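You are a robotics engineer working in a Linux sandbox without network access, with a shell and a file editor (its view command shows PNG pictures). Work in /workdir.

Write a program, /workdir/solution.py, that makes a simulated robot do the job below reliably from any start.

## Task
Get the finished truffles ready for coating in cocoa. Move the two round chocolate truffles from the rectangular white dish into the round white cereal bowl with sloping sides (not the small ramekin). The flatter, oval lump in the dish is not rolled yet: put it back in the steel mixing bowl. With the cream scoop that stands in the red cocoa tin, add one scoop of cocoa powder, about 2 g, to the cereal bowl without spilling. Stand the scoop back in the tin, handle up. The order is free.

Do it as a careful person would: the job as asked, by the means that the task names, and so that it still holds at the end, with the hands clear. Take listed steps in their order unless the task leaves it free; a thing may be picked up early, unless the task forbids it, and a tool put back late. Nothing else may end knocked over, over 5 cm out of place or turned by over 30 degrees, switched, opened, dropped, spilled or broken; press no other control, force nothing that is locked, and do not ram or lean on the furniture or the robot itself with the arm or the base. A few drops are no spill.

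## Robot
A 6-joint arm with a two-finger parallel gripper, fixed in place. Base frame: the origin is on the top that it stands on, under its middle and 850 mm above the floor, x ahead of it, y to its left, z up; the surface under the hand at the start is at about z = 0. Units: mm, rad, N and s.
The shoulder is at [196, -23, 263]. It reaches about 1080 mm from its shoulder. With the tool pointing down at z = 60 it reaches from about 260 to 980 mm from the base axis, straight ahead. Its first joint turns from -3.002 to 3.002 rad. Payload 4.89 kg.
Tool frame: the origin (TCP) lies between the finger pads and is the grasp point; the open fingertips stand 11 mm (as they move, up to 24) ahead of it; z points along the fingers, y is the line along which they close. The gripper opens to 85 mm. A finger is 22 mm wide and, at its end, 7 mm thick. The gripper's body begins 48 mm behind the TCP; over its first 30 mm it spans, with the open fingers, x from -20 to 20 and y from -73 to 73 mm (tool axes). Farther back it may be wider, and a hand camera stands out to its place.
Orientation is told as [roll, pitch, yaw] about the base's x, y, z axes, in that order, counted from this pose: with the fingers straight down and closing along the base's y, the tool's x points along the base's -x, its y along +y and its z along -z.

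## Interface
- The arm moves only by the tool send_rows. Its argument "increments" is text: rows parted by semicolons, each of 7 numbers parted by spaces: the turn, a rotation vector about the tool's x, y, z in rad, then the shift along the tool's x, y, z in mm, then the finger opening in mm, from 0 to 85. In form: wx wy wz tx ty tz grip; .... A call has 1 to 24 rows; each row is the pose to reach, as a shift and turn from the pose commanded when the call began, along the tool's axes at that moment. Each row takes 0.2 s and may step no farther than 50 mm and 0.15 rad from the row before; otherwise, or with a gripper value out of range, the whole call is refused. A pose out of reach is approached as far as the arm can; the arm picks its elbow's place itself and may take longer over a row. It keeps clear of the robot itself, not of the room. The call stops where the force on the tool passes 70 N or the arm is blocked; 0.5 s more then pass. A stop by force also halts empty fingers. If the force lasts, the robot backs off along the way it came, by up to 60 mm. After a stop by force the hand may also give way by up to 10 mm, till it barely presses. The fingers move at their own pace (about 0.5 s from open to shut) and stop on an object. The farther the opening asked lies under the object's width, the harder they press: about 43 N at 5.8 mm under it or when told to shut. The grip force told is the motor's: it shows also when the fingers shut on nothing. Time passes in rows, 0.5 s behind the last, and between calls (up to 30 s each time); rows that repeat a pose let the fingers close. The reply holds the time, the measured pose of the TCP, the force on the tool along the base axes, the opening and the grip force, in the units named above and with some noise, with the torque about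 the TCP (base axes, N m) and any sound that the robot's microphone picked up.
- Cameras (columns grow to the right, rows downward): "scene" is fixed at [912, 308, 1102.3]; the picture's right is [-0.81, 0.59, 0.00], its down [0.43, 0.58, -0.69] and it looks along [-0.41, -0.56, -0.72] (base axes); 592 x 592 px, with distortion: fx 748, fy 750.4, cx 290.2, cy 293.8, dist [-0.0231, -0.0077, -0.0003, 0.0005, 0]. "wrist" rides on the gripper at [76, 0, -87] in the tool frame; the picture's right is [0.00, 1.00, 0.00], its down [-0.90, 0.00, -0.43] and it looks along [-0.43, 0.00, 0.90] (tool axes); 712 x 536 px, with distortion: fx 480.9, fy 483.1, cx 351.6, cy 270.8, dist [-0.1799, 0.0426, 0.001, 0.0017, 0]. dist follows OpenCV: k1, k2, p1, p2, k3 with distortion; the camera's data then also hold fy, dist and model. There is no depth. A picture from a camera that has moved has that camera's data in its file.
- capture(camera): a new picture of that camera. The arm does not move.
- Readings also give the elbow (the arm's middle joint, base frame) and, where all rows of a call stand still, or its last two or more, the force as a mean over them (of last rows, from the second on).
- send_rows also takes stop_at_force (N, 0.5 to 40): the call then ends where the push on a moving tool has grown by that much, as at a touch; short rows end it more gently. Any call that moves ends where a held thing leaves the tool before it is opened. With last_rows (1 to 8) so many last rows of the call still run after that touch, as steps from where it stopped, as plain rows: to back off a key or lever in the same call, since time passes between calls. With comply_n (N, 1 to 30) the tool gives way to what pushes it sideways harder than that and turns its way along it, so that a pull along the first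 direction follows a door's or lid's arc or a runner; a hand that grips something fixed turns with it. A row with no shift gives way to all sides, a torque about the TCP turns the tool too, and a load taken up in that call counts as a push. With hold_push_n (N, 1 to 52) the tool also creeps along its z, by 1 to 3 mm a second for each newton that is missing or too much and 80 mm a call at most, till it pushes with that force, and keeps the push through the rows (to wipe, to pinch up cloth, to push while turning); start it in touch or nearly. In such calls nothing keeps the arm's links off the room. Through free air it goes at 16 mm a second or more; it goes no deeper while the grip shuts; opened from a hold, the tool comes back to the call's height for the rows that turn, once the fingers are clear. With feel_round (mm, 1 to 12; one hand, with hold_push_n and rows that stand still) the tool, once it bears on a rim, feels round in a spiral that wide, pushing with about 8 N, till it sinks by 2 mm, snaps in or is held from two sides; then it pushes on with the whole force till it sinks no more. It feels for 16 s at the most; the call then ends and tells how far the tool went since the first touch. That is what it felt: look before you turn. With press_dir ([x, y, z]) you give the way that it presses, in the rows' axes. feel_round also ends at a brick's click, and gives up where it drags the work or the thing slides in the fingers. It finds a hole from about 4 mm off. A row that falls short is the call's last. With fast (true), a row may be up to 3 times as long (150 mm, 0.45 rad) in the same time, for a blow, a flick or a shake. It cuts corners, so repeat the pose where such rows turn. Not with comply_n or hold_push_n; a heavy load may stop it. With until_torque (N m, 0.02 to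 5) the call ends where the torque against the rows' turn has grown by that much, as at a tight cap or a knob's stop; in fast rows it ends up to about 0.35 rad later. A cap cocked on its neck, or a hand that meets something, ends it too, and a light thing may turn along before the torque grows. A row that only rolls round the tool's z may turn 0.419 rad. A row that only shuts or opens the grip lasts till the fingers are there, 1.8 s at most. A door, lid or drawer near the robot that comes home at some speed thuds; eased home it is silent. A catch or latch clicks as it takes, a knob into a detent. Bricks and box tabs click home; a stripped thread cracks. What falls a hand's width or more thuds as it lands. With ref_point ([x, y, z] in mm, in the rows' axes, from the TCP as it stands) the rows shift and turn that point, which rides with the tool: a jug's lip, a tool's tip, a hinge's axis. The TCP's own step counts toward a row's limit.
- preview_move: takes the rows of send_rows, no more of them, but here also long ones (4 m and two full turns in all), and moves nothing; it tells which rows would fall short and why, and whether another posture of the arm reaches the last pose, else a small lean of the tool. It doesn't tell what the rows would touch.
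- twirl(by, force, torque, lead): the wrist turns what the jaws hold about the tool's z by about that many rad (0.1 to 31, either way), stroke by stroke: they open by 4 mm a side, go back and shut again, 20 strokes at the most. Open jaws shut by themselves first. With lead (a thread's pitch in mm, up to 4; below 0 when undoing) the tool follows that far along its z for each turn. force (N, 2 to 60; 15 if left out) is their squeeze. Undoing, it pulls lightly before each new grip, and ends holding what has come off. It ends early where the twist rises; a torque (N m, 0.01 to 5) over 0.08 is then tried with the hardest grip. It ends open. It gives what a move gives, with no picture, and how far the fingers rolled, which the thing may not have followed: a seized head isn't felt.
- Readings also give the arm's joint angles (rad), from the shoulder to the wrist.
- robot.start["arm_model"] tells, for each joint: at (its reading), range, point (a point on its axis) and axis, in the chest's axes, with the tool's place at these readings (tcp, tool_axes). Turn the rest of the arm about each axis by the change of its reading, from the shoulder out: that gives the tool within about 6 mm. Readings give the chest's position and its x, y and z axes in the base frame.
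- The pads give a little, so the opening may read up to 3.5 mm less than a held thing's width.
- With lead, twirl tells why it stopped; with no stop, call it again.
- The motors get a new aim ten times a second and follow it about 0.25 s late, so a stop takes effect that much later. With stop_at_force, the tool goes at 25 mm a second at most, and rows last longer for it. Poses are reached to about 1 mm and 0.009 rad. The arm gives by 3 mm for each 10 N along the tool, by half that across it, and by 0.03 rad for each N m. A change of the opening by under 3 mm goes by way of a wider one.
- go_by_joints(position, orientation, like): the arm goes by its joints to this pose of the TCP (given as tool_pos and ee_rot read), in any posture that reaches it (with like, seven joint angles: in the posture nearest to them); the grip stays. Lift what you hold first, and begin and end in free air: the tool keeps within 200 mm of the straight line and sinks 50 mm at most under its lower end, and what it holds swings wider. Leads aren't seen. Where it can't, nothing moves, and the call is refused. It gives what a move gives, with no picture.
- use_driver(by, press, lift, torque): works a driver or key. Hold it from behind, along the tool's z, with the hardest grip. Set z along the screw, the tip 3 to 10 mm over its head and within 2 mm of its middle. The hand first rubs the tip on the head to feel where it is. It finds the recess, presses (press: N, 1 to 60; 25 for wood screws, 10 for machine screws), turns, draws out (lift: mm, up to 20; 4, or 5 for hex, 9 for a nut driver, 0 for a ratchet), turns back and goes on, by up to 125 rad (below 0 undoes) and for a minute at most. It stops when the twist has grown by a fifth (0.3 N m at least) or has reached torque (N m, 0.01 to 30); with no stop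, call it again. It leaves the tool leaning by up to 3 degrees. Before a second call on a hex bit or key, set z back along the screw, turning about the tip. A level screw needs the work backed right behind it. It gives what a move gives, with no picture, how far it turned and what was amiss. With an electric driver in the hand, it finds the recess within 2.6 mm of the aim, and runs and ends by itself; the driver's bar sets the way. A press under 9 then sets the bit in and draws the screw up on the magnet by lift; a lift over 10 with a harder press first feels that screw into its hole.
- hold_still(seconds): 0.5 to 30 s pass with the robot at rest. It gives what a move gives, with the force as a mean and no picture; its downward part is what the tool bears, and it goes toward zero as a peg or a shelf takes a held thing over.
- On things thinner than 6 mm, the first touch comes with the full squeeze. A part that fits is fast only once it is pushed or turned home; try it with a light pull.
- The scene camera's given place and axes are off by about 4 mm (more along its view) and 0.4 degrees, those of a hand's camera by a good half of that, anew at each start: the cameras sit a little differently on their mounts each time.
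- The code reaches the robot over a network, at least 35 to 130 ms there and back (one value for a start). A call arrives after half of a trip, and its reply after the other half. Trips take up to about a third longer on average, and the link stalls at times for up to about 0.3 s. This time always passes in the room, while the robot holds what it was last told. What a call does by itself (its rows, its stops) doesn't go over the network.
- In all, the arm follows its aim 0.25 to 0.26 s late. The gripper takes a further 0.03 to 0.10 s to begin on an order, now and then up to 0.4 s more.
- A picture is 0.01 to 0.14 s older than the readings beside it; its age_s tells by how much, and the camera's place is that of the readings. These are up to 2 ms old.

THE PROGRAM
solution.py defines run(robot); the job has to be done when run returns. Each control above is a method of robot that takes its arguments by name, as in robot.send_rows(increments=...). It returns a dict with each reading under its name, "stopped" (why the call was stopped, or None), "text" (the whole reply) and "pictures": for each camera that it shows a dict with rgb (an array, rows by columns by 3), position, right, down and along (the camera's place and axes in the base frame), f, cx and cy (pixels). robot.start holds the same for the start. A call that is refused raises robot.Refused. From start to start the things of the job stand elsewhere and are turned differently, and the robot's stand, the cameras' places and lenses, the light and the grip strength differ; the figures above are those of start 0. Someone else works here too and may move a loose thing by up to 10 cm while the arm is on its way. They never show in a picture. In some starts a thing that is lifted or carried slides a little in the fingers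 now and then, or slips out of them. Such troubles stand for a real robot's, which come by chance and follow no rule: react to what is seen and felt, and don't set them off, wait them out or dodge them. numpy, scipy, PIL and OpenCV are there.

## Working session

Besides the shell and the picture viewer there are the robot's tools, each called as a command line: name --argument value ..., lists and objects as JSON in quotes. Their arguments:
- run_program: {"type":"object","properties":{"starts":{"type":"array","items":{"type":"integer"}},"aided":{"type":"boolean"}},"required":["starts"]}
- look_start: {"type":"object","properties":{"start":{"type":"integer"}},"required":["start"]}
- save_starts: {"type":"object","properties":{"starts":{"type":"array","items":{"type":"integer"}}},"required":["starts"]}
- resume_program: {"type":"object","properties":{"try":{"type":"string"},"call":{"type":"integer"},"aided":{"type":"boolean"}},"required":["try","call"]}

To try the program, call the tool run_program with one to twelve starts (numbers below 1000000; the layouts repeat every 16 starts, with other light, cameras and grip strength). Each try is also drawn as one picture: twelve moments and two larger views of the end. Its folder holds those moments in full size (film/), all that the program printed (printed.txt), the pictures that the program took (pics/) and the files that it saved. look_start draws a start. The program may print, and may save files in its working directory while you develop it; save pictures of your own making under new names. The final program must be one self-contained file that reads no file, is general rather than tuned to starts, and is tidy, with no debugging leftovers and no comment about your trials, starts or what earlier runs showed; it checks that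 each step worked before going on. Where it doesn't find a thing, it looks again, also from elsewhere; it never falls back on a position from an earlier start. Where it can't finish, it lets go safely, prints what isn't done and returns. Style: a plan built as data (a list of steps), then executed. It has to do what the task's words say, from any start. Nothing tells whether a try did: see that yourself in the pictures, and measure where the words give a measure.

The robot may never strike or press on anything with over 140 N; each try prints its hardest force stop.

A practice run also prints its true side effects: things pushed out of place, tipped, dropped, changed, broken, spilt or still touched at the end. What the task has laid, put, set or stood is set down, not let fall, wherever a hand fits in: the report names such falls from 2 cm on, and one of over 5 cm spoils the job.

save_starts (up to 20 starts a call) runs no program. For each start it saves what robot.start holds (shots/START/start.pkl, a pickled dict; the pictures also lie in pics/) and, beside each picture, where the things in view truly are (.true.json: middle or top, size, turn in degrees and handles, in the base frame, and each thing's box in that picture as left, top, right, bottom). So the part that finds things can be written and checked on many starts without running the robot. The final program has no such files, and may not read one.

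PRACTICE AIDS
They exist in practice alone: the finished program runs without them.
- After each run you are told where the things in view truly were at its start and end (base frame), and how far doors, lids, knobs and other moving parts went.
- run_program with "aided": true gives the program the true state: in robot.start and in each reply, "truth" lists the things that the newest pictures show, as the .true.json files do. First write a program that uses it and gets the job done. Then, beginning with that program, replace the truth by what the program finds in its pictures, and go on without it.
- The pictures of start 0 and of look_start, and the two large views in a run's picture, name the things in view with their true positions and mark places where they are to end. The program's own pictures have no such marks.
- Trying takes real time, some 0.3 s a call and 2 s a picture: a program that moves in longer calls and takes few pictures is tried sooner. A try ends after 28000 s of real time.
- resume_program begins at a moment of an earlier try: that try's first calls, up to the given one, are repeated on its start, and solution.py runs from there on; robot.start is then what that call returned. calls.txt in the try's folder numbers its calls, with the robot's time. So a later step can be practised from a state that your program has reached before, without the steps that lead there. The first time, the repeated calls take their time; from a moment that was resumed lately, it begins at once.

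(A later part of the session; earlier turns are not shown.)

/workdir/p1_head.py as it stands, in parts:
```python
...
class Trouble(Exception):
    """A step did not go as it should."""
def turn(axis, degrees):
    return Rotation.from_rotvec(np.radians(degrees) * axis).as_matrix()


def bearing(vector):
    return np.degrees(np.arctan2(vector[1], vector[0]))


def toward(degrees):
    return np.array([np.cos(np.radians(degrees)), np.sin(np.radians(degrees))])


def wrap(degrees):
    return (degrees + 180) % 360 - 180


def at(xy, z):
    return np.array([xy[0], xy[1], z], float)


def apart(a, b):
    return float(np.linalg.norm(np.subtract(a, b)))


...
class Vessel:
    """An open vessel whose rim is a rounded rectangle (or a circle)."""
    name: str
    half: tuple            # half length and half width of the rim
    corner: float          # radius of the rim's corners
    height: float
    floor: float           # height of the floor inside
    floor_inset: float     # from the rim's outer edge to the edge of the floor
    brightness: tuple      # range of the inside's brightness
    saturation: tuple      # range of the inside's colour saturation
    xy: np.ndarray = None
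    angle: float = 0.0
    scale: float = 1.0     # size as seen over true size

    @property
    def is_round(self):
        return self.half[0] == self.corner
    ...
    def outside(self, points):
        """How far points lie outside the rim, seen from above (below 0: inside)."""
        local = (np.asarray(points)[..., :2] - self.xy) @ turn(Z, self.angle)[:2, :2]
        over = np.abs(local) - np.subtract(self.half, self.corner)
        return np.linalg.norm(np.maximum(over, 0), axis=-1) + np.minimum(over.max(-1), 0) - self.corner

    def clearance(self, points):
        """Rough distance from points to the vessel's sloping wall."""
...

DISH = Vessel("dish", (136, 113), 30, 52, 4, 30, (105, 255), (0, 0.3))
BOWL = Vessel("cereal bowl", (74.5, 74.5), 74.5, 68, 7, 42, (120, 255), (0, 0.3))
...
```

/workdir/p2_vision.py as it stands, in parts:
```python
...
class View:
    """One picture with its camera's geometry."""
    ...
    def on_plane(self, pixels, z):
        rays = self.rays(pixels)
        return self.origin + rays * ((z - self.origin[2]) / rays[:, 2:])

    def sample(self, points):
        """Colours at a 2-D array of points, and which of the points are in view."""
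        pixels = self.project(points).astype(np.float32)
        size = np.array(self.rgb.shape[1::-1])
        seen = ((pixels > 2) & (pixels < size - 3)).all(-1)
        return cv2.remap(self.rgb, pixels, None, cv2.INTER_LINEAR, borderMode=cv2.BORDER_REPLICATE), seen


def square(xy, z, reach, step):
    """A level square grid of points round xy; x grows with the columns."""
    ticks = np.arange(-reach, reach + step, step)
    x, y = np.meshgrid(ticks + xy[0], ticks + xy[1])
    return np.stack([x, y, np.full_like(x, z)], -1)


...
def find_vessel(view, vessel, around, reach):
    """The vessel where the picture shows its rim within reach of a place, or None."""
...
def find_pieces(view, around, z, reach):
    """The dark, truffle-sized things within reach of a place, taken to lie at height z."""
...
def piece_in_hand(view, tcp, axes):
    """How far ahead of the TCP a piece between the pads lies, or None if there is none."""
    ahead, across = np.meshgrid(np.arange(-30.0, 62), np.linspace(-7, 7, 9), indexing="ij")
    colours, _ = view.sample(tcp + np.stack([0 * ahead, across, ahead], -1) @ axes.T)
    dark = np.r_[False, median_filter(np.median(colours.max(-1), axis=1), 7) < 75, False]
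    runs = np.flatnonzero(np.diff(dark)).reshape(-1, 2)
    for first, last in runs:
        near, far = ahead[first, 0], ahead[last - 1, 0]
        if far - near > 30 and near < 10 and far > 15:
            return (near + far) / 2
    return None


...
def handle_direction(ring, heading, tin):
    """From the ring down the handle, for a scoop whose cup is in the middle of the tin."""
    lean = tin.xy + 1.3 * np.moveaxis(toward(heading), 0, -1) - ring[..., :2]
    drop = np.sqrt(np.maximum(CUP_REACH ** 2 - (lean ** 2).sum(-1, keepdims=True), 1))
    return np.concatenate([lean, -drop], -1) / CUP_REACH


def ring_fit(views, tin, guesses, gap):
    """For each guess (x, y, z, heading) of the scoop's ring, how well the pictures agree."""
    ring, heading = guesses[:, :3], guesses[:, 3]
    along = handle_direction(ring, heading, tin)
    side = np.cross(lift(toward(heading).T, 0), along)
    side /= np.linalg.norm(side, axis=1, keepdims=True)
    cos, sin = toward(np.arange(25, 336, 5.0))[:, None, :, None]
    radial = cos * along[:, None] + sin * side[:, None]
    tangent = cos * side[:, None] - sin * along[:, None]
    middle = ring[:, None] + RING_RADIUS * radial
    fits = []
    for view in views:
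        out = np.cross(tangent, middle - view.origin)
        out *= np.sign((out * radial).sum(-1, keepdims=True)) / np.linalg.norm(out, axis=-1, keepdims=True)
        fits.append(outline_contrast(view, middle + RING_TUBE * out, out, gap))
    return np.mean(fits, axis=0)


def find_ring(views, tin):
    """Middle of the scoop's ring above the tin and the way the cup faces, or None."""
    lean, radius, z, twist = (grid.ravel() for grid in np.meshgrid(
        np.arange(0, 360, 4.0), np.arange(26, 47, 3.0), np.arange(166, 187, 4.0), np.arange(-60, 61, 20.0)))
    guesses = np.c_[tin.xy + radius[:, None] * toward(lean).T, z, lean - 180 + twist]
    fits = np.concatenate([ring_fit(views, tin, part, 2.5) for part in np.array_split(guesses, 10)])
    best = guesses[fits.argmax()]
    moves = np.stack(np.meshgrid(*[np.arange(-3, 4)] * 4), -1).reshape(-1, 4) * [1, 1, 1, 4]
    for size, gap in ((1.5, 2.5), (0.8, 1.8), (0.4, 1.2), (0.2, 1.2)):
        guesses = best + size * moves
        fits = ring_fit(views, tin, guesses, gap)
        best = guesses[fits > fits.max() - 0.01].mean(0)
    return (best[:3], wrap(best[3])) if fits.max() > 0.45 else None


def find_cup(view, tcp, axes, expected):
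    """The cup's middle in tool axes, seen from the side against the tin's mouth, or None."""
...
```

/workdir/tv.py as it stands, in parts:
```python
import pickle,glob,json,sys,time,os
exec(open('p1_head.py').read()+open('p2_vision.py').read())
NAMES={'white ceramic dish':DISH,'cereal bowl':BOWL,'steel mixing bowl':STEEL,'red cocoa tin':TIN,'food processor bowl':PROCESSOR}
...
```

```bash
cd /workdir
python3 - <<'EOF'
s=open('p1_head.py').read()
s=s.replace('''    height: float
    floor: float           # height of the floor inside
''','''    height: float
    top: float             # height of the tallest thing that stands in it
    floor: float           # height of the floor inside
''')
a=s.index('DISH = Vessel'); 
s=s[:a]+'''DISH = Vessel("dish", (136, 113), 30, 52, 52, 4, 30, (105, 255), (0, 0.3))
BOWL = Vessel("cereal bowl", (74.8, 74.8), 74.8, 68, 68, 7, 42, (120, 255), (0, 0.3))
STEEL = Vessel("mixing bowl", (122, 122), 122, 110, 110, 7, 60, (45, 200), (0, 0.3))
TIN = Vessel("cocoa tin", (38.5, 38.5), 38.5, 148, 192, 4, 6, (0, 70), (0.2, 1))
PROCESSOR = Vessel("food processor bowl", (97, 97), 97, 147, 170, 4, 15, (50, 255), (0.25, 1))
VESSELS = (DISH, BOWL, STEEL, TIN, PROCESSOR)

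TRUFFLE_RADIUS = 16
LUMP_ELONGATION = 1.28  # length over width; the rolled truffles stay below it

RING_RADIUS = 14.5      # of the middle line of the ring that ends the scoop's handle
RING_TUBE = 5.0
CUP_REACH = 150.0       # from the middle of the ring to the middle of the cup
CUP_RADIUS = 21

CAMERA_OUT, CAMERA_BACK = 76, 87    # the wrist camera's place from the TCP
FINGERTIP_ROW = 0.58                # share of the wrist picture's height that the fingers leave free
'''
open('p1_head.py','w').write(s)
s=open('p2_vision.py').read()
s=s.replace("np.arange(166, 187, 4.0)","np.arange(165, 186, 4.0)")
s=s.replace('''    """Middle of the scoop's ring above the tin and the way the cup faces, or None."""''','''    """Middle of the scoop's ring above the tin, the way its cup faces, and how well that fits."""''')
s=s.replace("return (best[:3], wrap(best[3])) if fits.max() > 0.45 else None","return best[:3], wrap(best[3]), fits.max()")
s=s.replace('''    """How far ahead of the TCP a piece between the pads lies, or None if there is none."""''','''    """Where along the tool a piece between the pads seems to begin and end, or None."""''')
s=s.replace("return (near + far) / 2","return np.array([near, far])")
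s+='''

def is_cocoa(colours, white):
    """Which colours are those of cocoa powder, given that of something white beside it."""
    red, green, blue = np.moveaxis(np.maximum(colours, 1) / white, -1, 0)
    return (red > 0.24) & (red < 0.8) & (green > 0.48 * red) & (green < 0.8 * red) & (blue > 0.78 * green)


def heap_on_cup(view, tcp, axes, cup):
    """Area in square mm of the cocoa that stands over the cup's rim, seen from the side."""
    middle = tcp + axes @ cup
    sideways = np.cross(axes[:, 1], middle - view.origin)
    sideways /= np.linalg.norm(sideways)
    across, over = np.meshgrid(np.arange(-24, 24, 0.5), np.arange(-12, 18, 0.5))
    colours, _ = view.sample(middle + across[..., None] * sideways + over[..., None] * axes[:, 1])
    white = np.median(colours[(over < -6) & (np.abs(across) < 10)], axis=0)
    cocoa = cv2.morphologyEx(np.uint8(is_cocoa(colours, white) & (over > -3)), cv2.MORPH_OPEN, np.ones((4, 4)))
    return cocoa.sum() / 4


def cocoa_in_bowl(view, bowl):
    """Area in square mm of the cocoa that shows in the cereal bowl."""
    grid = square(bowl.xy, 20, 55, 0.5)
    colours, _ = view.sample(grid)
    inside = np.linalg.norm(grid[..., :2] - bowl.xy, axis=-1) < 55
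    white = np.percentile(colours[inside], 75, axis=0)
    cocoa = cv2.morphologyEx(np.uint8(is_cocoa(colours, white) & inside), cv2.MORPH_OPEN, np.ones((6, 6)))
    return cocoa.sum() / 4
'''
open('p2_vision.py','w').write(s)
EOF
cat > p3_arm.py <<'EOF'


# ---------------------------------------------------------------------- moving

FINGERS_DOWN = np.diag([-1.0, 1.0, -1.0])
WIDE_OPEN = 85
CLEAR_Z = 245           # with the TCP this high the fingers pass over everything


def pose(point, yaw, roll=0.0):
    return np.r_[point, roll, 0.0, yaw]


def usable_yaws(xy, yaw, period):
    """The yaws that differ from yaw by whole periods and that the wrist can take over a place."""
    middle = bearing(xy) - 12
    return [y for y in yaw % period + period * np.arange(-360 // period, 360 // period) if abs(y - middle) < 150]


def hand_outline(opening):
    """Points on the outside of the fingers, the gripper's body and the camera, in tool axes."""
    gap = opening / 2
    widths = ((21, gap + 7), (0, gap + 9), (-15, gap + 16), (-30, gap + 26), (-48, 73))
    points = [(x, side * y, z) for z, y in widths for x in (-11, 11) for side in (-1, 1)]
    return np.array(points + [(CAMERA_OUT + 22, y, 22 - CAMERA_BACK) for y in (-22, 22)], float)


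class Hand:
    """The arm, steered by poses (x, y, z, roll, pitch, yaw) of the TCP or of a held tool's tip."""

    def __init__(self, robot):
        self.robot = robot
        self.opening = WIDE_OPEN
        self.camera_error = np.zeros(3)
        self.steer()
        self.read(robot.start)

    def read(self, reply):
        self.tcp = np.array(reply["tool_pos"], float)
        self.axes = Rotation.from_euler("xyz", reply["ee_rot"]).as_matrix() @ FINGERS_DOWN
        self.width = reply["width"]
        self.wrist_yaw = np.degrees(reply["joint angles"][0] - reply["joint angles"][-1])

    def steer(self, tip=(0, 0, 0)):
        """From now on, poses are those of this point in tool axes and of the line to it."""
        self.tip = np.array(tip, float)
        self.swing = turn(Y, np.degrees(np.arctan2(tip[0], tip[2])))

    @property
    def pose(self):
        roll, pitch, yaw = Rotation.from_matrix(self.axes @ self.swing @ FINGERS_DOWN).as_euler("xyz", degrees=True)
        return np.r_[self.tcp + self.axes @ self.tip, roll, pitch, self.wrist_yaw + wrap(yaw - self.wrist_yaw)]

    def tool_at(self, target):
        axes = Rotation.from_euler("xyz", target[3:], degrees=True).as_matrix() @ FINGERS_DOWN @ self.swing.T
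        return target[:3] - axes @ self.tip, axes

    def row(self, target):
        tcp, axes = self.tool_at(target)
        numbers = np.r_[Rotation.from_matrix(self.axes.T @ axes).as_rotvec(), (tcp - self.tcp) @ self.axes]
        return " ".join(f"{number:.4f}" for number in numbers) + f" {self.opening:.1f}"

    def move(self, *targets, stride=44, guard=None):
        """Go through the poses in straight lines. With a guard in N, tell whether a touch ended it."""
        path, last = [], self.pose
        for target in targets:
            rows = max(apart(last[:3], target[:3]) / stride, apart(last[3:], target[3:]) / min(7.5, stride / 3.5))
            path += list(np.linspace(last, target, int(rows) + 2)[1:])
            last = target
        options = {"stop_at_force": guard} if guard else {}
        for first in range(0, len(path), 22):
            part = path[first:first + 22]
            reply = self.robot.send_rows(increments="; ".join(map(self.row, part + part[-1:] * 2)), **options)
            self.read(reply)
            if reply["stopped"]:
                if guard and "as much as was asked" in reply["stopped"]:
                    return True
                raise Trouble(reply["stopped"])
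            if apart(self.tcp, self.tool_at(part[-1])[0]) > 8 or apart(self.pose[3:], part[-1][3:]) > 3:
                raise Trouble("the arm did not reach its aim")
        return False

    def shift(self, by, **options):
        return self.move(self.pose + np.r_[by, 0, 0, 0], **options)

    def grip(self, opening):
        self.opening = float(np.clip(opening, 0, WIDE_OPEN))
        self.read(self.robot.send_rows(increments="; ".join([f"0 0 0 0 0 0 {self.opening:.1f}"] * 3)))

    def look(self):
        return View(self.robot.capture(camera="wrist")["pictures"]["wrist"], self.axes @ self.camera_error)

    def nearest_yaw(self, xy, yaw, period):
        return min(usable_yaws(xy, yaw, period) or [wrap(yaw)], key=lambda y: abs(y - self.pose[5]))
EOF
cat > p4_job.py <<'EOF'


# --------------------------------------------------------------------- the job

CARRY_ROLL = 30         # the scoop's lean from upright with the cup's mouth turned up
POUR_ROLL = -45
STAND_ROLL = 14
CUP_CLEAR_Z = 200       # with its middle this high the cup passes over everything
POUR_Z = 72
LEAST_HEAP = 60         # square mm of cocoa over the cup's rim


@dataclass
class Load:
    """A piece in the fingers."""
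    source: np.ndarray     # the pose in which it was gripped
    lift: float            # from its underside up to the TCP
    width: float
    extent: np.ndarray     # where it showed between the pads after the lift


class Job:
    def __init__(self, robot):
        self.robot = robot
        self.hand = Hand(robot)
        self.known = {}          # vessel kind -> the vessel where it was last seen
        self.load = None
        self.has_scoop = False
        self.poured = False
        self.trail = []          # places over which a piece was carried that did not arrive
        self.misses = 0          # grips that failed since the last piece was delivered

    # Finding the vessels

    def survey(self, picture=None, kinds=VESSELS):
        view = View(picture or self.robot.start["pictures"]["scene"])
        middle = view.on_plane(view.matrix[:2, 2], 0)[0, :2]
        for kind in kinds:
            found = find_vessel(view, kind, middle, 750)
            if found:
                self.known[kind] = found

    def travel(self, target):
        """Go up, across and down to a pose; a held piece is kept as low as the way allows."""
        start = self.hand.pose
        z = CUP_CLEAR_Z if self.has_scoop else CLEAR_Z
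        if not self.has_scoop and TIN in self.known:
            way = np.linspace(start[:2], target[:2], 30)
            z = 48 + max([BOWL.top] + [v.top for v in self.known.values() if v.outside(way).min() < 100])
        if apart(start[:2], target[:2]) < 25 and apart(start[3:], target[3:]) < 10:
            z = min(start[2], target[2])
        up, over = start.copy(), target.copy()
        up[2], over[2] = max(start[2], z), max(target[2], z)
        corners = [corner for corner, end in ((up, start), (over, target)) if corner[2] > end[2] + 1]
        self.hand.move(*corners, target, stride=16 if self.has_scoop else 30 if self.load else 44)

    def look_at(self, xy, z, height, yaw=None):
        """A picture of the place (xy, z) with the hand at a height above it."""
        if self.has_scoop:
            self.travel(pose(at(xy, CUP_CLEAR_Z), self.hand.pose[5] if yaw is None else yaw, CARRY_ROLL))
        else:
            yaw = bearing(xy) - 45 if yaw is None else yaw
            back = 0.3 * (height + CAMERA_BACK) - CAMERA_OUT
            self.travel(pose(at(xy - back * toward(yaw), z + height), yaw))
        return self.hand.look()

    def places_to_look(self, kind):
        """Places and heights from which to look for a vessel, the likeliest first."""
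        if kind in self.known:
            yield self.known[kind].xy, 2 * kind.half[0] - 20 if kind is not TIN else 120
            yield self.known[kind].xy, 360 - kind.height
        self.known.pop(kind, None)
        self.travel(np.r_[430 * toward(bearing(self.hand.tcp)), 360, self.hand.pose[3:]])
        self.survey(self.robot.capture(camera="scene")["pictures"]["scene"], [kind])
        if kind in self.known:
            yield self.known[kind].xy, 340 - kind.height
        for radius, angles in ((520, range(-100, 61, 32)), (760, range(50, -91, -28))):
            for angle in angles:
                yield radius * toward(angle), 380 - kind.height

    def locate(self, kind, yaw=None):
        """Hover over a vessel; return it and the picture that shows it."""
        for xy, height in self.places_to_look(kind):
            for _ in range(3):
                view = self.look_at(xy, kind.height, height, yaw)
                found = find_vessel(view, kind, xy, 180)
                if not found:
                    break
                self.known[kind] = found
                if apart(found.xy, xy) < 25:
                    return found, view
                xy = found.xy
        raise Trouble(f"the {kind.name} is not to be seen")

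    def confirm(self, kind, view):
        found = find_vessel(view, kind, self.known[kind].xy, 20)
        if not found or apart(found.xy, self.known[kind].xy) > 6:
            raise Trouble(f"the {kind.name} is not where it was")

    def align_camera(self):
        """Measure the wrist camera's mounting error by seeing the cereal bowl from two sides."""
        self.hand.camera_error = np.zeros(3)
        bowl, _ = self.locate(BOWL)
        yaw, middles, rises = self.hand.nearest_yaw(bowl.xy, bearing(bowl.xy) - 100, 360), [], []
        for side in (yaw + 180, yaw):
            view = self.look_at(bowl.xy, BOWL.height, 150, side)
            seen = find_vessel(view, BOWL, bowl.xy, 30)
            if not seen:
                raise Trouble("the cereal bowl is not where it was")
            middles.append(view.origin[:2] + (seen.xy - view.origin[:2]) / seen.scale)
            rises.append((view.origin[2] - BOWL.height) * (1 / seen.scale - 1))
        error = at((middles[0] - middles[1]) / 2, np.mean(rises))
        if np.linalg.norm(error[:2]) > 12 or abs(rises[0] - rises[1]) > 5:
            raise Trouble("the two looks at the cereal bowl disagree")
        self.hand.camera_error = error @ self.hand.axes
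        self.known[BOWL] = replace(bowl, xy=np.mean(middles, axis=0))

    # The pieces of chocolate

    def pieces_in(self, kind):
        vessel, view = self.locate(kind)
        pieces = find_pieces(view, vessel.xy, kind.floor + TRUFFLE_RADIUS, np.hypot(*kind.half))
        return [piece for piece in pieces if vessel.outside(piece.xy) < -15]

    def fallen_pieces(self):
        """Pieces that lie on the table near the way over which one was lost."""
        for xy in self.trail:
            view = self.look_at(xy, 0, 300)
            pieces = [piece for piece in find_pieces(view, xy, TRUFFLE_RADIUS, 220) if piece.shade < 0.42
                      and all(v.outside(piece.xy) > -15 for kind, v in self.known.items() if kind is not PROCESSOR)]
            if pieces:
                return sorted(pieces, key=lambda piece: piece.shade)
        return []

    def best_yaw(self, point, yaws, opening, pieces=()):
        """The yaw that leaves the hand the most room at a point; of equals, the least turn."""
        def merit(yaw):
            outline = point + hand_outline(opening) @ (turn(Z, yaw) @ FINGERS_DOWN).T
            room = [vessel.clearance(outline).min() for vessel in self.known.values()]
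            room += [np.linalg.norm(outline[:8, :2] - piece.xy, axis=1).min() - piece.length / 2 - 3 for piece in pieces]
            return min(room + [14]) - 0.02 * abs(yaw - self.hand.pose[5])
        return max(yaws, key=merit)

    def pick(self, piece, others, floor):
        hand = self.hand
        flat = piece.elongation > LUMP_ELONGATION
        lift, middle = (24, 12) if flat else (27, TRUFFLE_RADIUS)
        yaws = usable_yaws(piece.xy, piece.angle, 180) if flat else usable_yaws(piece.xy, 0, 10)
        yaw = self.best_yaw(at(piece.xy, floor + lift), yaws, piece.width + 16, others)
        hand.opening = piece.width + 16
        self.travel(pose(at(piece.xy, floor + 130), yaw))
        near = find_pieces(hand.look(), piece.xy, floor + middle, 15)
        if not near:
            raise Trouble("the piece is not where it was")
        piece = near[0]
        width = piece.width + (piece.length - piece.width) * np.sin(np.radians(piece.angle - yaw)) ** 2
        source = pose(at(piece.xy, floor + lift), yaw)
        hand.move(pose(at(piece.xy, floor + 100), yaw))
        if hand.move(source, stride=5, guard=4) and hand.tcp[2] > source[2] + 4:
            raise Trouble("the fingers met something on the way down")
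        if piece_in_hand(hand.look(), hand.tcp, hand.axes) is None:
            raise Trouble("the piece is not between the fingers")
        hand.grip(min(width, 2 * TRUFFLE_RADIUS + 1) - 4.5 - min(self.misses, 3))
        self.misses += 1
        self.trail = [piece.xy]
        self.load = Load(source, hand.tcp[2] - floor, width, None)
        hand.shift(85 * Z, stride=15)
        self.load.extent = self.check_load(hand.look())

    def check_load(self, view):
        extent = piece_in_hand(view, self.hand.tcp, self.hand.axes)
        if extent is None:
            raise Trouble("the piece is not in the fingers")
        return extent

    def sag(self, view):
        """How far the held piece has slid down in the fingers since it was lifted."""
        extent = self.check_load(view)
        return 0.0 if self.load.extent is None else float(np.clip((extent - self.load.extent).min(), 0, 15))

    def release(self):
        hand, load = self.hand, self.load
        self.load = None
        hand.grip(max(load.width, hand.width + 3) + 5)
        hand.shift(40 * Z, stride=10)
        hand.shift(75 * Z)
        hand.grip(50)

    def fetch(self, choose):
        """Pick up the piece that choose takes out of those in the dish or, if lost, on the table."""
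        pieces = self.pieces_in(DISH)
        piece, floor = choose(pieces), DISH.floor
        if not piece:
            pieces = self.fallen_pieces()
            piece, floor = (pieces or [None])[0], 0
        if piece:
            self.pick(piece, [other for other in pieces if other is not piece], floor)
        return bool(piece)

    def return_lump(self):
        def the_lump(pieces):
            lump = max(pieces, key=lambda piece: piece.elongation, default=None)
            return lump if lump and (len(pieces) > 2 or lump.elongation > LUMP_ELONGATION) else None

        if not self.load and not self.fetch(the_lump):
            if self.trail and STEEL in self.known and self.known[STEEL].outside(self.trail[0]) < 0:
                self.trail = []
                return
            raise Trouble("the lump is not to be seen")
        steel, view = self.locate(STEEL)
        sag = self.sag(view)
        yaw, lowest = self.hand.pose[5], STEEL.floor + self.load.lift + sag
        self.hand.move(pose(at(steel.xy, STEEL.height + 50), yaw), stride=30)
        self.check_load(self.hand.look())
        self.hand.move(pose(at(steel.xy, lowest), yaw), stride=5, guard=2.5)
        if self.hand.tcp[2] > lowest + 50:
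            raise Trouble("the hand met something above the mix")
        self.release()
        self.trail, self.misses = [], 0

    def move_truffle(self, count):
        """Bring the number of truffles in the cereal bowl up to count."""
        def a_truffle(pieces):
            rolled = [piece for piece in pieces if piece.elongation < LUMP_ELONGATION + 0.1]
            if self.trail and len(rolled) + len(inside) < 2:
                return None
            return min(rolled, key=lambda piece: piece.elongation, default=None)

        if not self.load:
            inside = self.pieces_in(BOWL)
            if len(inside) < count and not self.fetch(a_truffle):
                raise Trouble("no truffle is to be seen")
        if self.load:
            self.set_down_truffle()
            inside = self.pieces_in(BOWL)
        if len(inside) < count:
            raise Trouble("the truffle is not in the cereal bowl")
        self.trail, self.misses = [], 0

    def set_down_truffle(self):
        """Set the held truffle on the bowl's floor, beside the middle and opposite one that lies there."""
        hand = self.hand
        inside = self.pieces_in(BOWL)
        middle, z = self.known[BOWL].xy, BOWL.floor + self.load.lift + 2
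        if inside:
            way = bearing(middle - inside[0].xy)
            spot = inside[0].xy + (inside[0].length / 2 + TRUFFLE_RADIUS + 2) * toward(way)
            spot = middle + (spot - middle) * min(1, 21 / max(apart(spot, middle), 1))
            yaw = self.best_yaw(at(spot, z), usable_yaws(spot, way, 180), self.load.width + 5)
        else:
            yaw = self.best_yaw(at(middle, z), usable_yaws(middle, 0, 10), self.load.width + 5)
            spot = middle + (TRUFFLE_RADIUS + 1) * toward(yaw)
        self.travel(pose(at(spot, 125), yaw))
        view = hand.look()
        self.confirm(BOWL, view)
        z += self.sag(view)
        if hand.move(pose(at(spot, z), yaw), stride=5, guard=2.5) and hand.tcp[2] > z + 15:
            raise Trouble("the hand met something above the bowl's floor")
        self.release()

    # The scoop

    def find_scoop(self):
        """The tin, the middle of the scoop's ring above it and the way the cup faces."""
        tin, from_above = self.locate(TIN)
        lean = bearing(find_ring([from_above], tin)[0][:2] - tin.xy)
        for side in lean + np.array([0, 90, 180, 270]):
            yaw = self.hand.nearest_yaw(tin.xy, side + 180, 360)
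            self.travel(pose(at(tin.xy + 75 * toward(side), CLEAR_Z + 5), yaw))
            from_side = self.hand.look()
            self.confirm(TIN, from_side)
            ring, heading, fit = find_ring([from_above, from_side], tin)
            if fit > 0.45:
                return tin, ring, heading
        raise Trouble("the scoop does not stand in the tin")

    def take_scoop(self):
        hand = self.hand
        tin, ring, heading = self.find_scoop()
        along = handle_direction(ring, heading, tin)
        roll = np.degrees(np.arcsin(along[:2] @ toward(heading)))
        target = pose(ring - 12 * along, hand.nearest_yaw(tin.xy, heading - 90, 360), roll)
        hand.opening = 40
        self.travel(target - np.r_[75 * hand.tool_at(target)[1][:, 2], 0, 0, 0])
        self.confirm(TIN, hand.look())
        if hand.move(target, stride=5, guard=3):
            raise Trouble("the fingers met something on the way to the scoop")
        hand.grip(0)
        if not 5 < hand.width < 13:
            hand.grip(40)
            raise Trouble("the fingers missed the scoop's ring")
        self.has_scoop = True
        hand.steer((CUP_REACH + 12) * along @ hand.axes + 2 * Y)

    def cup_in_tin(self, ahead, z, roll):
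        """The pose with the cup at a height in or over the tin, ahead of its middle as the cup faces."""
        yaw = self.hand.pose[5]
        return pose(at(self.known[TIN].xy + ahead * toward(yaw + 90), z), yaw, roll)

    def inspect_cup(self):
        """Hold the cup against the tin's dark mouth, note how it sits in the hand and return its heap."""
        hand = self.hand
        target = self.cup_in_tin(-7, TIN.height + 32, 15)
        hand.move(target - np.r_[9 * toward(target[5]), 0, 0, 0, 0], stride=12)
        view = hand.look()
        self.confirm(TIN, view)
        cup = find_cup(view, hand.tcp, hand.axes, hand.tip)
        if cup is None:
            raise Trouble("the scoop's cup is not to be seen")
        hand.steer((cup[0], hand.tip[1], cup[2]))
        return heap_on_cup(view, hand.tcp, hand.axes, cup)

    def fill_scoop(self):
        """Draw the cup up through the cocoa; dip it again if it comes up short."""
        hand = self.hand
        for _ in range(4):
            if hand.pose[2] < TIN.height:
                hand.move(*(self.cup_in_tin(4.5, z, 15) for z in (max(30, hand.pose[2]), TIN.height + 25)), stride=8)
            if self.inspect_cup() > LEAST_HEAP:
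                return
            hand.move(self.cup_in_tin(-6, TIN.height + 25, 8), self.cup_in_tin(-6, 70, 8), stride=15)
            hand.move(self.cup_in_tin(-6, 25, 8), stride=5, guard=4)
            hand.move(self.cup_in_tin(8, hand.pose[2] + 1, 15), stride=4)
        raise Trouble("the scoop comes up empty")

    def pour(self):
        hand = self.hand
        hand.move(self.cup_in_tin(4.5, CUP_CLEAR_Z, CARRY_ROLL), stride=10)
        bowl, _ = self.locate(BOWL, bearing(self.known.get(BOWL, self.known[TIN]).xy) - 5)
        yaw = bearing(bowl.xy) - 5
        hand.move(pose(at(bowl.xy, CUP_CLEAR_Z), yaw, CARRY_ROLL), pose(at(bowl.xy, 110), yaw, CARRY_ROLL), stride=16)
        self.confirm(BOWL, hand.look())
        if hand.move(pose(at(bowl.xy, POUR_Z), yaw, CARRY_ROLL), stride=5, guard=2):
            hand.shift(10 * Z)
        place = hand.pose[:3]
        for roll in (POUR_ROLL, POUR_ROLL - 12):
            hand.move(pose(place, yaw, roll), stride=16)
            self.poured = True
            self.robot.hold_still(seconds=0.5)
            if heap_on_cup(hand.look(), hand.tcp, hand.axes, hand.tip) < LEAST_HEAP / 3:
                break
        hand.move(pose(place, yaw, CARRY_ROLL), pose(at(place, CUP_CLEAR_Z), yaw, CARRY_ROLL), stride=20)

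    def add_cocoa(self):
        if self.poured:
            return
        if self.has_scoop:
            self.locate(TIN, self.scoop_yaw)
        else:
            self.take_scoop()
            self.scoop_yaw = self.hand.pose[5]
        self.fill_scoop()
        self.pour()

    def stand_scoop(self):
        hand = self.hand
        if self.has_scoop:
            self.locate(TIN, self.scoop_yaw)
            self.inspect_cup()
            hand.move(self.cup_in_tin(0, TIN.height + 28, STAND_ROLL), stride=12)
            hand.move(self.cup_in_tin(5, 100, STAND_ROLL), self.cup_in_tin(5, 22, STAND_ROLL), stride=5, guard=3)
            if hand.pose[2] > 55:
                raise Trouble("the scoop met something on the way into the tin")
            self.release_scoop()
        self.find_scoop()

    def release_scoop(self):
        self.has_scoop = False
        self.hand.steer()
        self.hand.grip(30)
        self.hand.shift(-75 * self.hand.axes[:, 2], stride=15)
        self.hand.grip(WIDE_OPEN)

    # Checking and getting out of trouble

    def check_bowl(self):
        bowl, view = self.locate(BOWL)
        if cocoa_in_bowl(view, bowl) < 60:
            raise Trouble("no cocoa shows in the cereal bowl")

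    def check_dish(self):
        if self.pieces_in(DISH):
            raise Trouble("a piece still lies in the dish")

    def stand_clear(self):
        self.hand.opening = WIDE_OPEN
        self.travel(pose(at(480 * toward(bearing(self.hand.tcp)), 360), self.hand.pose[5]))

    def recover(self):
        """Lift the hand into free air and find out whether it still holds anything."""
        hand = self.hand
        where = hand.tcp[:2].copy()
        hand.grip(hand.opening)
        if self.has_scoop and hand.width < 3:
            self.release_scoop()
        hand.shift(max((CUP_CLEAR_Z if self.has_scoop else 130) - hand.pose[2], 0) * Z, stride=12)
        if self.load and piece_in_hand(hand.look(), hand.tcp, hand.axes) is None:
            self.trail = [where, (where + self.load.source[:2]) / 2, self.load.source[:2]]
            self.load = None
        if not self.load and not self.has_scoop:
            hand.grip(50)

    def let_go(self):
        """Put a held piece back where it was taken, or the scoop down in the tin."""
        hand = self.hand
        if self.load:
            self.travel(self.load.source + np.r_[100 * Z, 0, 0, 0])
            hand.move(self.load.source, stride=5, guard=2.5)
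            self.release()


@dataclass(frozen=True)
class Step:
    name: str
    action: object
    arguments: tuple = ()
    attempts: int = 5


PLAN = [
    Step("find the vessels", Job.survey),
    Step("align the wrist camera", Job.align_camera, attempts=3),
    Step("put the lump back in the mixing bowl", Job.return_lump),
    Step("move the first truffle to the cereal bowl", Job.move_truffle, (1,)),
    Step("move the second truffle to the cereal bowl", Job.move_truffle, (2,)),
    Step("see that the dish is empty", Job.check_dish, attempts=2),
    Step("add a scoop of cocoa to the cereal bowl", Job.add_cocoa),
    Step("stand the scoop back in the tin", Job.stand_scoop),
    Step("see the cocoa in the cereal bowl", Job.check_bowl, attempts=2),
    Step("take the hand clear", Job.stand_clear, attempts=2),
]


def attempt(job, name, action, *arguments):
    try:
        action(job, *arguments)
        return True
    except (Trouble, job.robot.Refused) as trouble:
        print(f"{name}: {trouble}")
        return False


def carry_out(job, step):
    for _ in range(step.attempts):
        if attempt(job, step.name, step.action, *step.arguments):
            return True
        attempt(job, "recover", Job.recover)
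    attempt(job, "let go", Job.let_go)
    return False


def run(robot):
    job = Job(robot)
    undone = [step.name for step in PLAN if not carry_out(job, step)]
    print("Not done: " + "; ".join(undone) if undone else "All done.")
EOF
cat > dev.py <<'EOF'


# ---- practice only
import sys, time, json
_log = open('log.txt', 'w')
def _p(*a): print(*a, file=_log, flush=True)
def _wrap(name):
    f = globals()[name]
    def g(*a, **k):
        r = f(*a, **k); _p('   ', name, _short(r)); return r
    globals()[name] = g
def _short(r):
    if isinstance(r, Vessel): return f'{r.name} {r.xy.round(1)} s{r.scale:.3f}'
    if isinstance(r, Piece): return f'({r.xy.round(1)} {r.length:.1f}x{r.width:.1f} a{r.angle:.0f} s{r.shade:.2f})'
    if isinstance(r, (list, tuple)): return ' '.join(map(_short, r))
    return str(None if r is None else np.round(r, 2))
for _n in ('find_vessel', 'find_pieces', 'piece_in_hand', 'find_ring', 'find_cup', 'heap_on_cup', 'cocoa_in_bowl'): _wrap(_n)
class _Spy:
    def __init__(s, r): s.r = r; s.start = r.start; s.Refused = r.Refused; s.n = 0
    def __getattr__(s, n):
        def g(**k):
            s.n += 1; r = getattr(s.r, n)(**k)
            if n == 'capture': _p(s.n, 'capture', k['camera'])
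            elif n == 'send_rows': _p(s.n, r['clock'], r['tool_pos'], np.degrees(r['ee_rot']).round(1), 'w', r['width'], r['gripper_force'], 'F', r['force'], 'rows', k['increments'].count(';') + 1, k.get('stop_at_force', ''), r['stopped'] or '')
            return r
        return g
_run, _carry = run, carry_out
def carry_out(job, step):
    _p('==', step.name); r = _carry(job, step)
    if 'align' in step.name: _p('camera error', job.hand.camera_error.round(1))
    return r
def run(robot): _run(_Spy(robot))
EOF
cat > mk.sh <<'EOF'
#!/bin/bash
cd /workdir; cat p1_head.py p2_vision.py p3_arm.py p4_job.py "$@" > solution.py; python3 -m py_compile solution.py && python3 -m pyflakes solution.py 2>/dev/null; wc -l solution.py
EOF
chmod +x mk.sh; ./mk.sh dev.py
python3 - <<'EOF'
exec(open('/workdir/p1_head.py').read()+open('/workdir/p2_vision.py').read()+open('/workdir/p3_arm.py').read())
print(usable_yaws([680,-540],109,180),usable_yaws([680,-540],0,10),usable_yaws([530,-100],-90,360),usable_yaws([640,-300],-125,360))
EOF
```

```text
997 solution.py
[np.int64(-71)] [np.int64(-200), np.int64(-190), np.int64(-180), np.int64(-170), np.int64(-160), np.int64(-150), np.int64(-140), np.int64(-130), np.int64(-120), np.int64(-110), np.int64(-100), np.int64(-90), np.int64(-80), np.int64(-70), np.int64(-60), np.int64(-50), np.int64(-40), np.int64(-30), np.int64(-20), np.int64(-10), np.int64(0), np.int64(10), np.int64(20), np.int64(30), np.int64(40), np.int64(50), np.int64(60), np.int64(70), np.int64(80), np.int64(90)] [np.int64(-90)] [np.int64(-125)]
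```

run_program --starts '[0,23,26]'

```text
start 0: the program ran to its end; ended at 214 s after 114 calls; force stops 0; side effects: none; picture: runs/013_start0/film.png
truly, at the start (base frame, mm): chocolate truffle middle [688.0, -537.0, 20.0]; cereal bowl middle [636.0, -379.0, 34.0], turned 5.0 degrees; chocolate truffle middle [683.0, -587.0, 21.0]; truffle mix lump middle [633.0, -636.0, 16.0]; steel mixing bowl middle [248.0, -574.0, 55.0], turned 81.0 degrees; cream scoop middle [507.0, -150.0, 96.0], turned 180.0 degrees; red cocoa tin middle [530.0, -150.0, 74.0], turned -90.0 degrees; chocolate truffle mix middle [246.0, -572.0, 17.0]; food processor bowl middle [333.0, -261.0, 73.0], turned -155.0 degrees; wooden spatula middle [367.0, -249.0, 85.0], turned 10.0 degrees
truly, at the end (base frame, mm): chocolate truffle middle [634.0, -362.0, 23.0]; cereal bowl middle [636.0, -379.0, 34.0], turned 5.0 degrees; chocolate truffle middle [638.0, -395.0, 23.0]; truffle mix lump middle [246.0, -585.0, 38.0]; steel mixing bowl middle [248.0, -574.0, 55.0], turned 80.0 degrees; cream scoop middle [508.0, -148.0, 95.0], turned 177.0 degrees; red cocoa tin middle [530.0, -150.0, 74.0], turned -90.0 degrees; wooden spatula middle [367.0, -249.0, 85.0], turned 10.0 degrees; food processor bowl middle [333.0, -261.0, 73.0], turned -155.0 degrees; sponge middle [330.0, 0.0, 16.0]
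All done.

start 23: the program ran to its end; ended at 246 s after 127 calls; force stops 0; side effects: none; picture: runs/013_start23/film.png
truly, at the start (base frame, mm): chocolate truffle middle [688.0, -488.0, 20.0]; cereal bowl middle [589.0, -316.0, 34.0], turned -106.0 degrees; chocolate truffle middle [683.0, -538.0, 21.0]; truffle mix lump middle [633.0, -586.0, 16.0]; steel mixing bowl middle [169.0, -560.0, 55.0], turned 145.0 degrees; cream scoop middle [507.0, -100.0, 96.0], turned 180.0 degrees; red cocoa tin middle [530.0, -100.0, 74.0], turned -90.0 degrees; cocoa tin top [530.0, -100.0, 4.0], turned -90.0 degrees; wooden spatula middle [366.0, -199.0, 85.0], turned 10.0 degrees; food processor bowl middle [333.0, -211.0, 73.0], turned -155.0 degrees
truly, at the end (base frame, mm): chocolate truffle middle [654.0, -305.0, 23.0]; cereal bowl middle [653.0, -314.0, 34.0], turned -105.0 degrees; chocolate truffle middle [659.0, -338.0, 24.0]; truffle mix lump middle [176.0, -570.0, 38.0]; steel mixing bowl middle [169.0, -560.0, 55.0], turned 145.0 degrees; cream scoop middle [508.0, -100.0, 95.0], turned -178.0 degrees; red cocoa tin middle [530.0, -100.0, 74.0], turned -90.0 degrees; wooden spatula middle [366.0, -199.0, 85.0], turned 10.0 degrees; food processor bowl middle [333.0, -211.0, 73.0], turned -155.0 degrees; sponge middle [330.0, 50.0, 16.0]
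move the first truffle to the cereal bowl: the hand met something above the bowl's floor
All done.

start 26: the program ran to its end; ended at 291 s after 186 calls; force stops 0; side effects: none; picture: runs/013_start26/film.png
truly, at the start (base frame, mm): chocolate truffle middle [688.0, -537.0, 20.0]; cereal bowl middle [615.0, -355.0, 34.0], turned 13.0 degrees; chocolate truffle middle [683.0, -587.0, 21.0]; truffle mix lump middle [633.0, -636.0, 16.0]; steel mixing bowl middle [283.0, -599.0, 55.0], turned 97.0 degrees; cream scoop middle [507.0, -150.0, 96.0], turned 180.0 degrees; red cocoa tin middle [530.0, -150.0, 74.0], turned -90.0 degrees; wooden spatula middle [367.0, -249.0, 85.0], turned 10.0 degrees; food processor bowl middle [333.0, -261.0, 73.0], turned -155.0 degrees
truly, at the end (base frame, mm): chocolate truffle middle [608.0, -337.0, 24.0]; cereal bowl middle [616.0, -355.0, 34.0], turned 14.0 degrees; chocolate truffle middle [623.0, -371.0, 24.0]; truffle mix lump middle [283.0, -599.0, 39.0]; steel mixing bowl middle [283.0, -599.0, 55.0], turned 97.0 degrees; cream scoop middle [509.0, -149.0, 99.0], turned 180.0 degrees; red cocoa tin middle [530.0, -150.0, 74.0], turned -90.0 degrees; wooden spatula middle [367.0, -249.0, 85.0], turned 10.0 degrees; food processor bowl middle [333.0, -261.0, 73.0], turned -155.0 degrees; sponge middle [330.0, 0.0, 16.0]
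move the first truffle to the cereal bowl: the truffle is not in the cereal bowl
move the first truffle to the cereal bowl: no truffle is to be seen
move the first truffle to the cereal bowl: no truffle is to be seen
move the first truffle to the cereal bowl: no truffle is to be seen
move the second truffle to the cereal bowl: the truffle is not in the cereal bowl
move the second truffle to the cereal bowl: no truffle is to be seen
move the second truffle to the cereal bowl: no truffle is to be seen
move the second truffle to the cereal bowl: no truffle is to be seen
move the second truffle to the cereal bowl: no truffle is to be seen
Not done: move the second truffle to the cereal bowl
```

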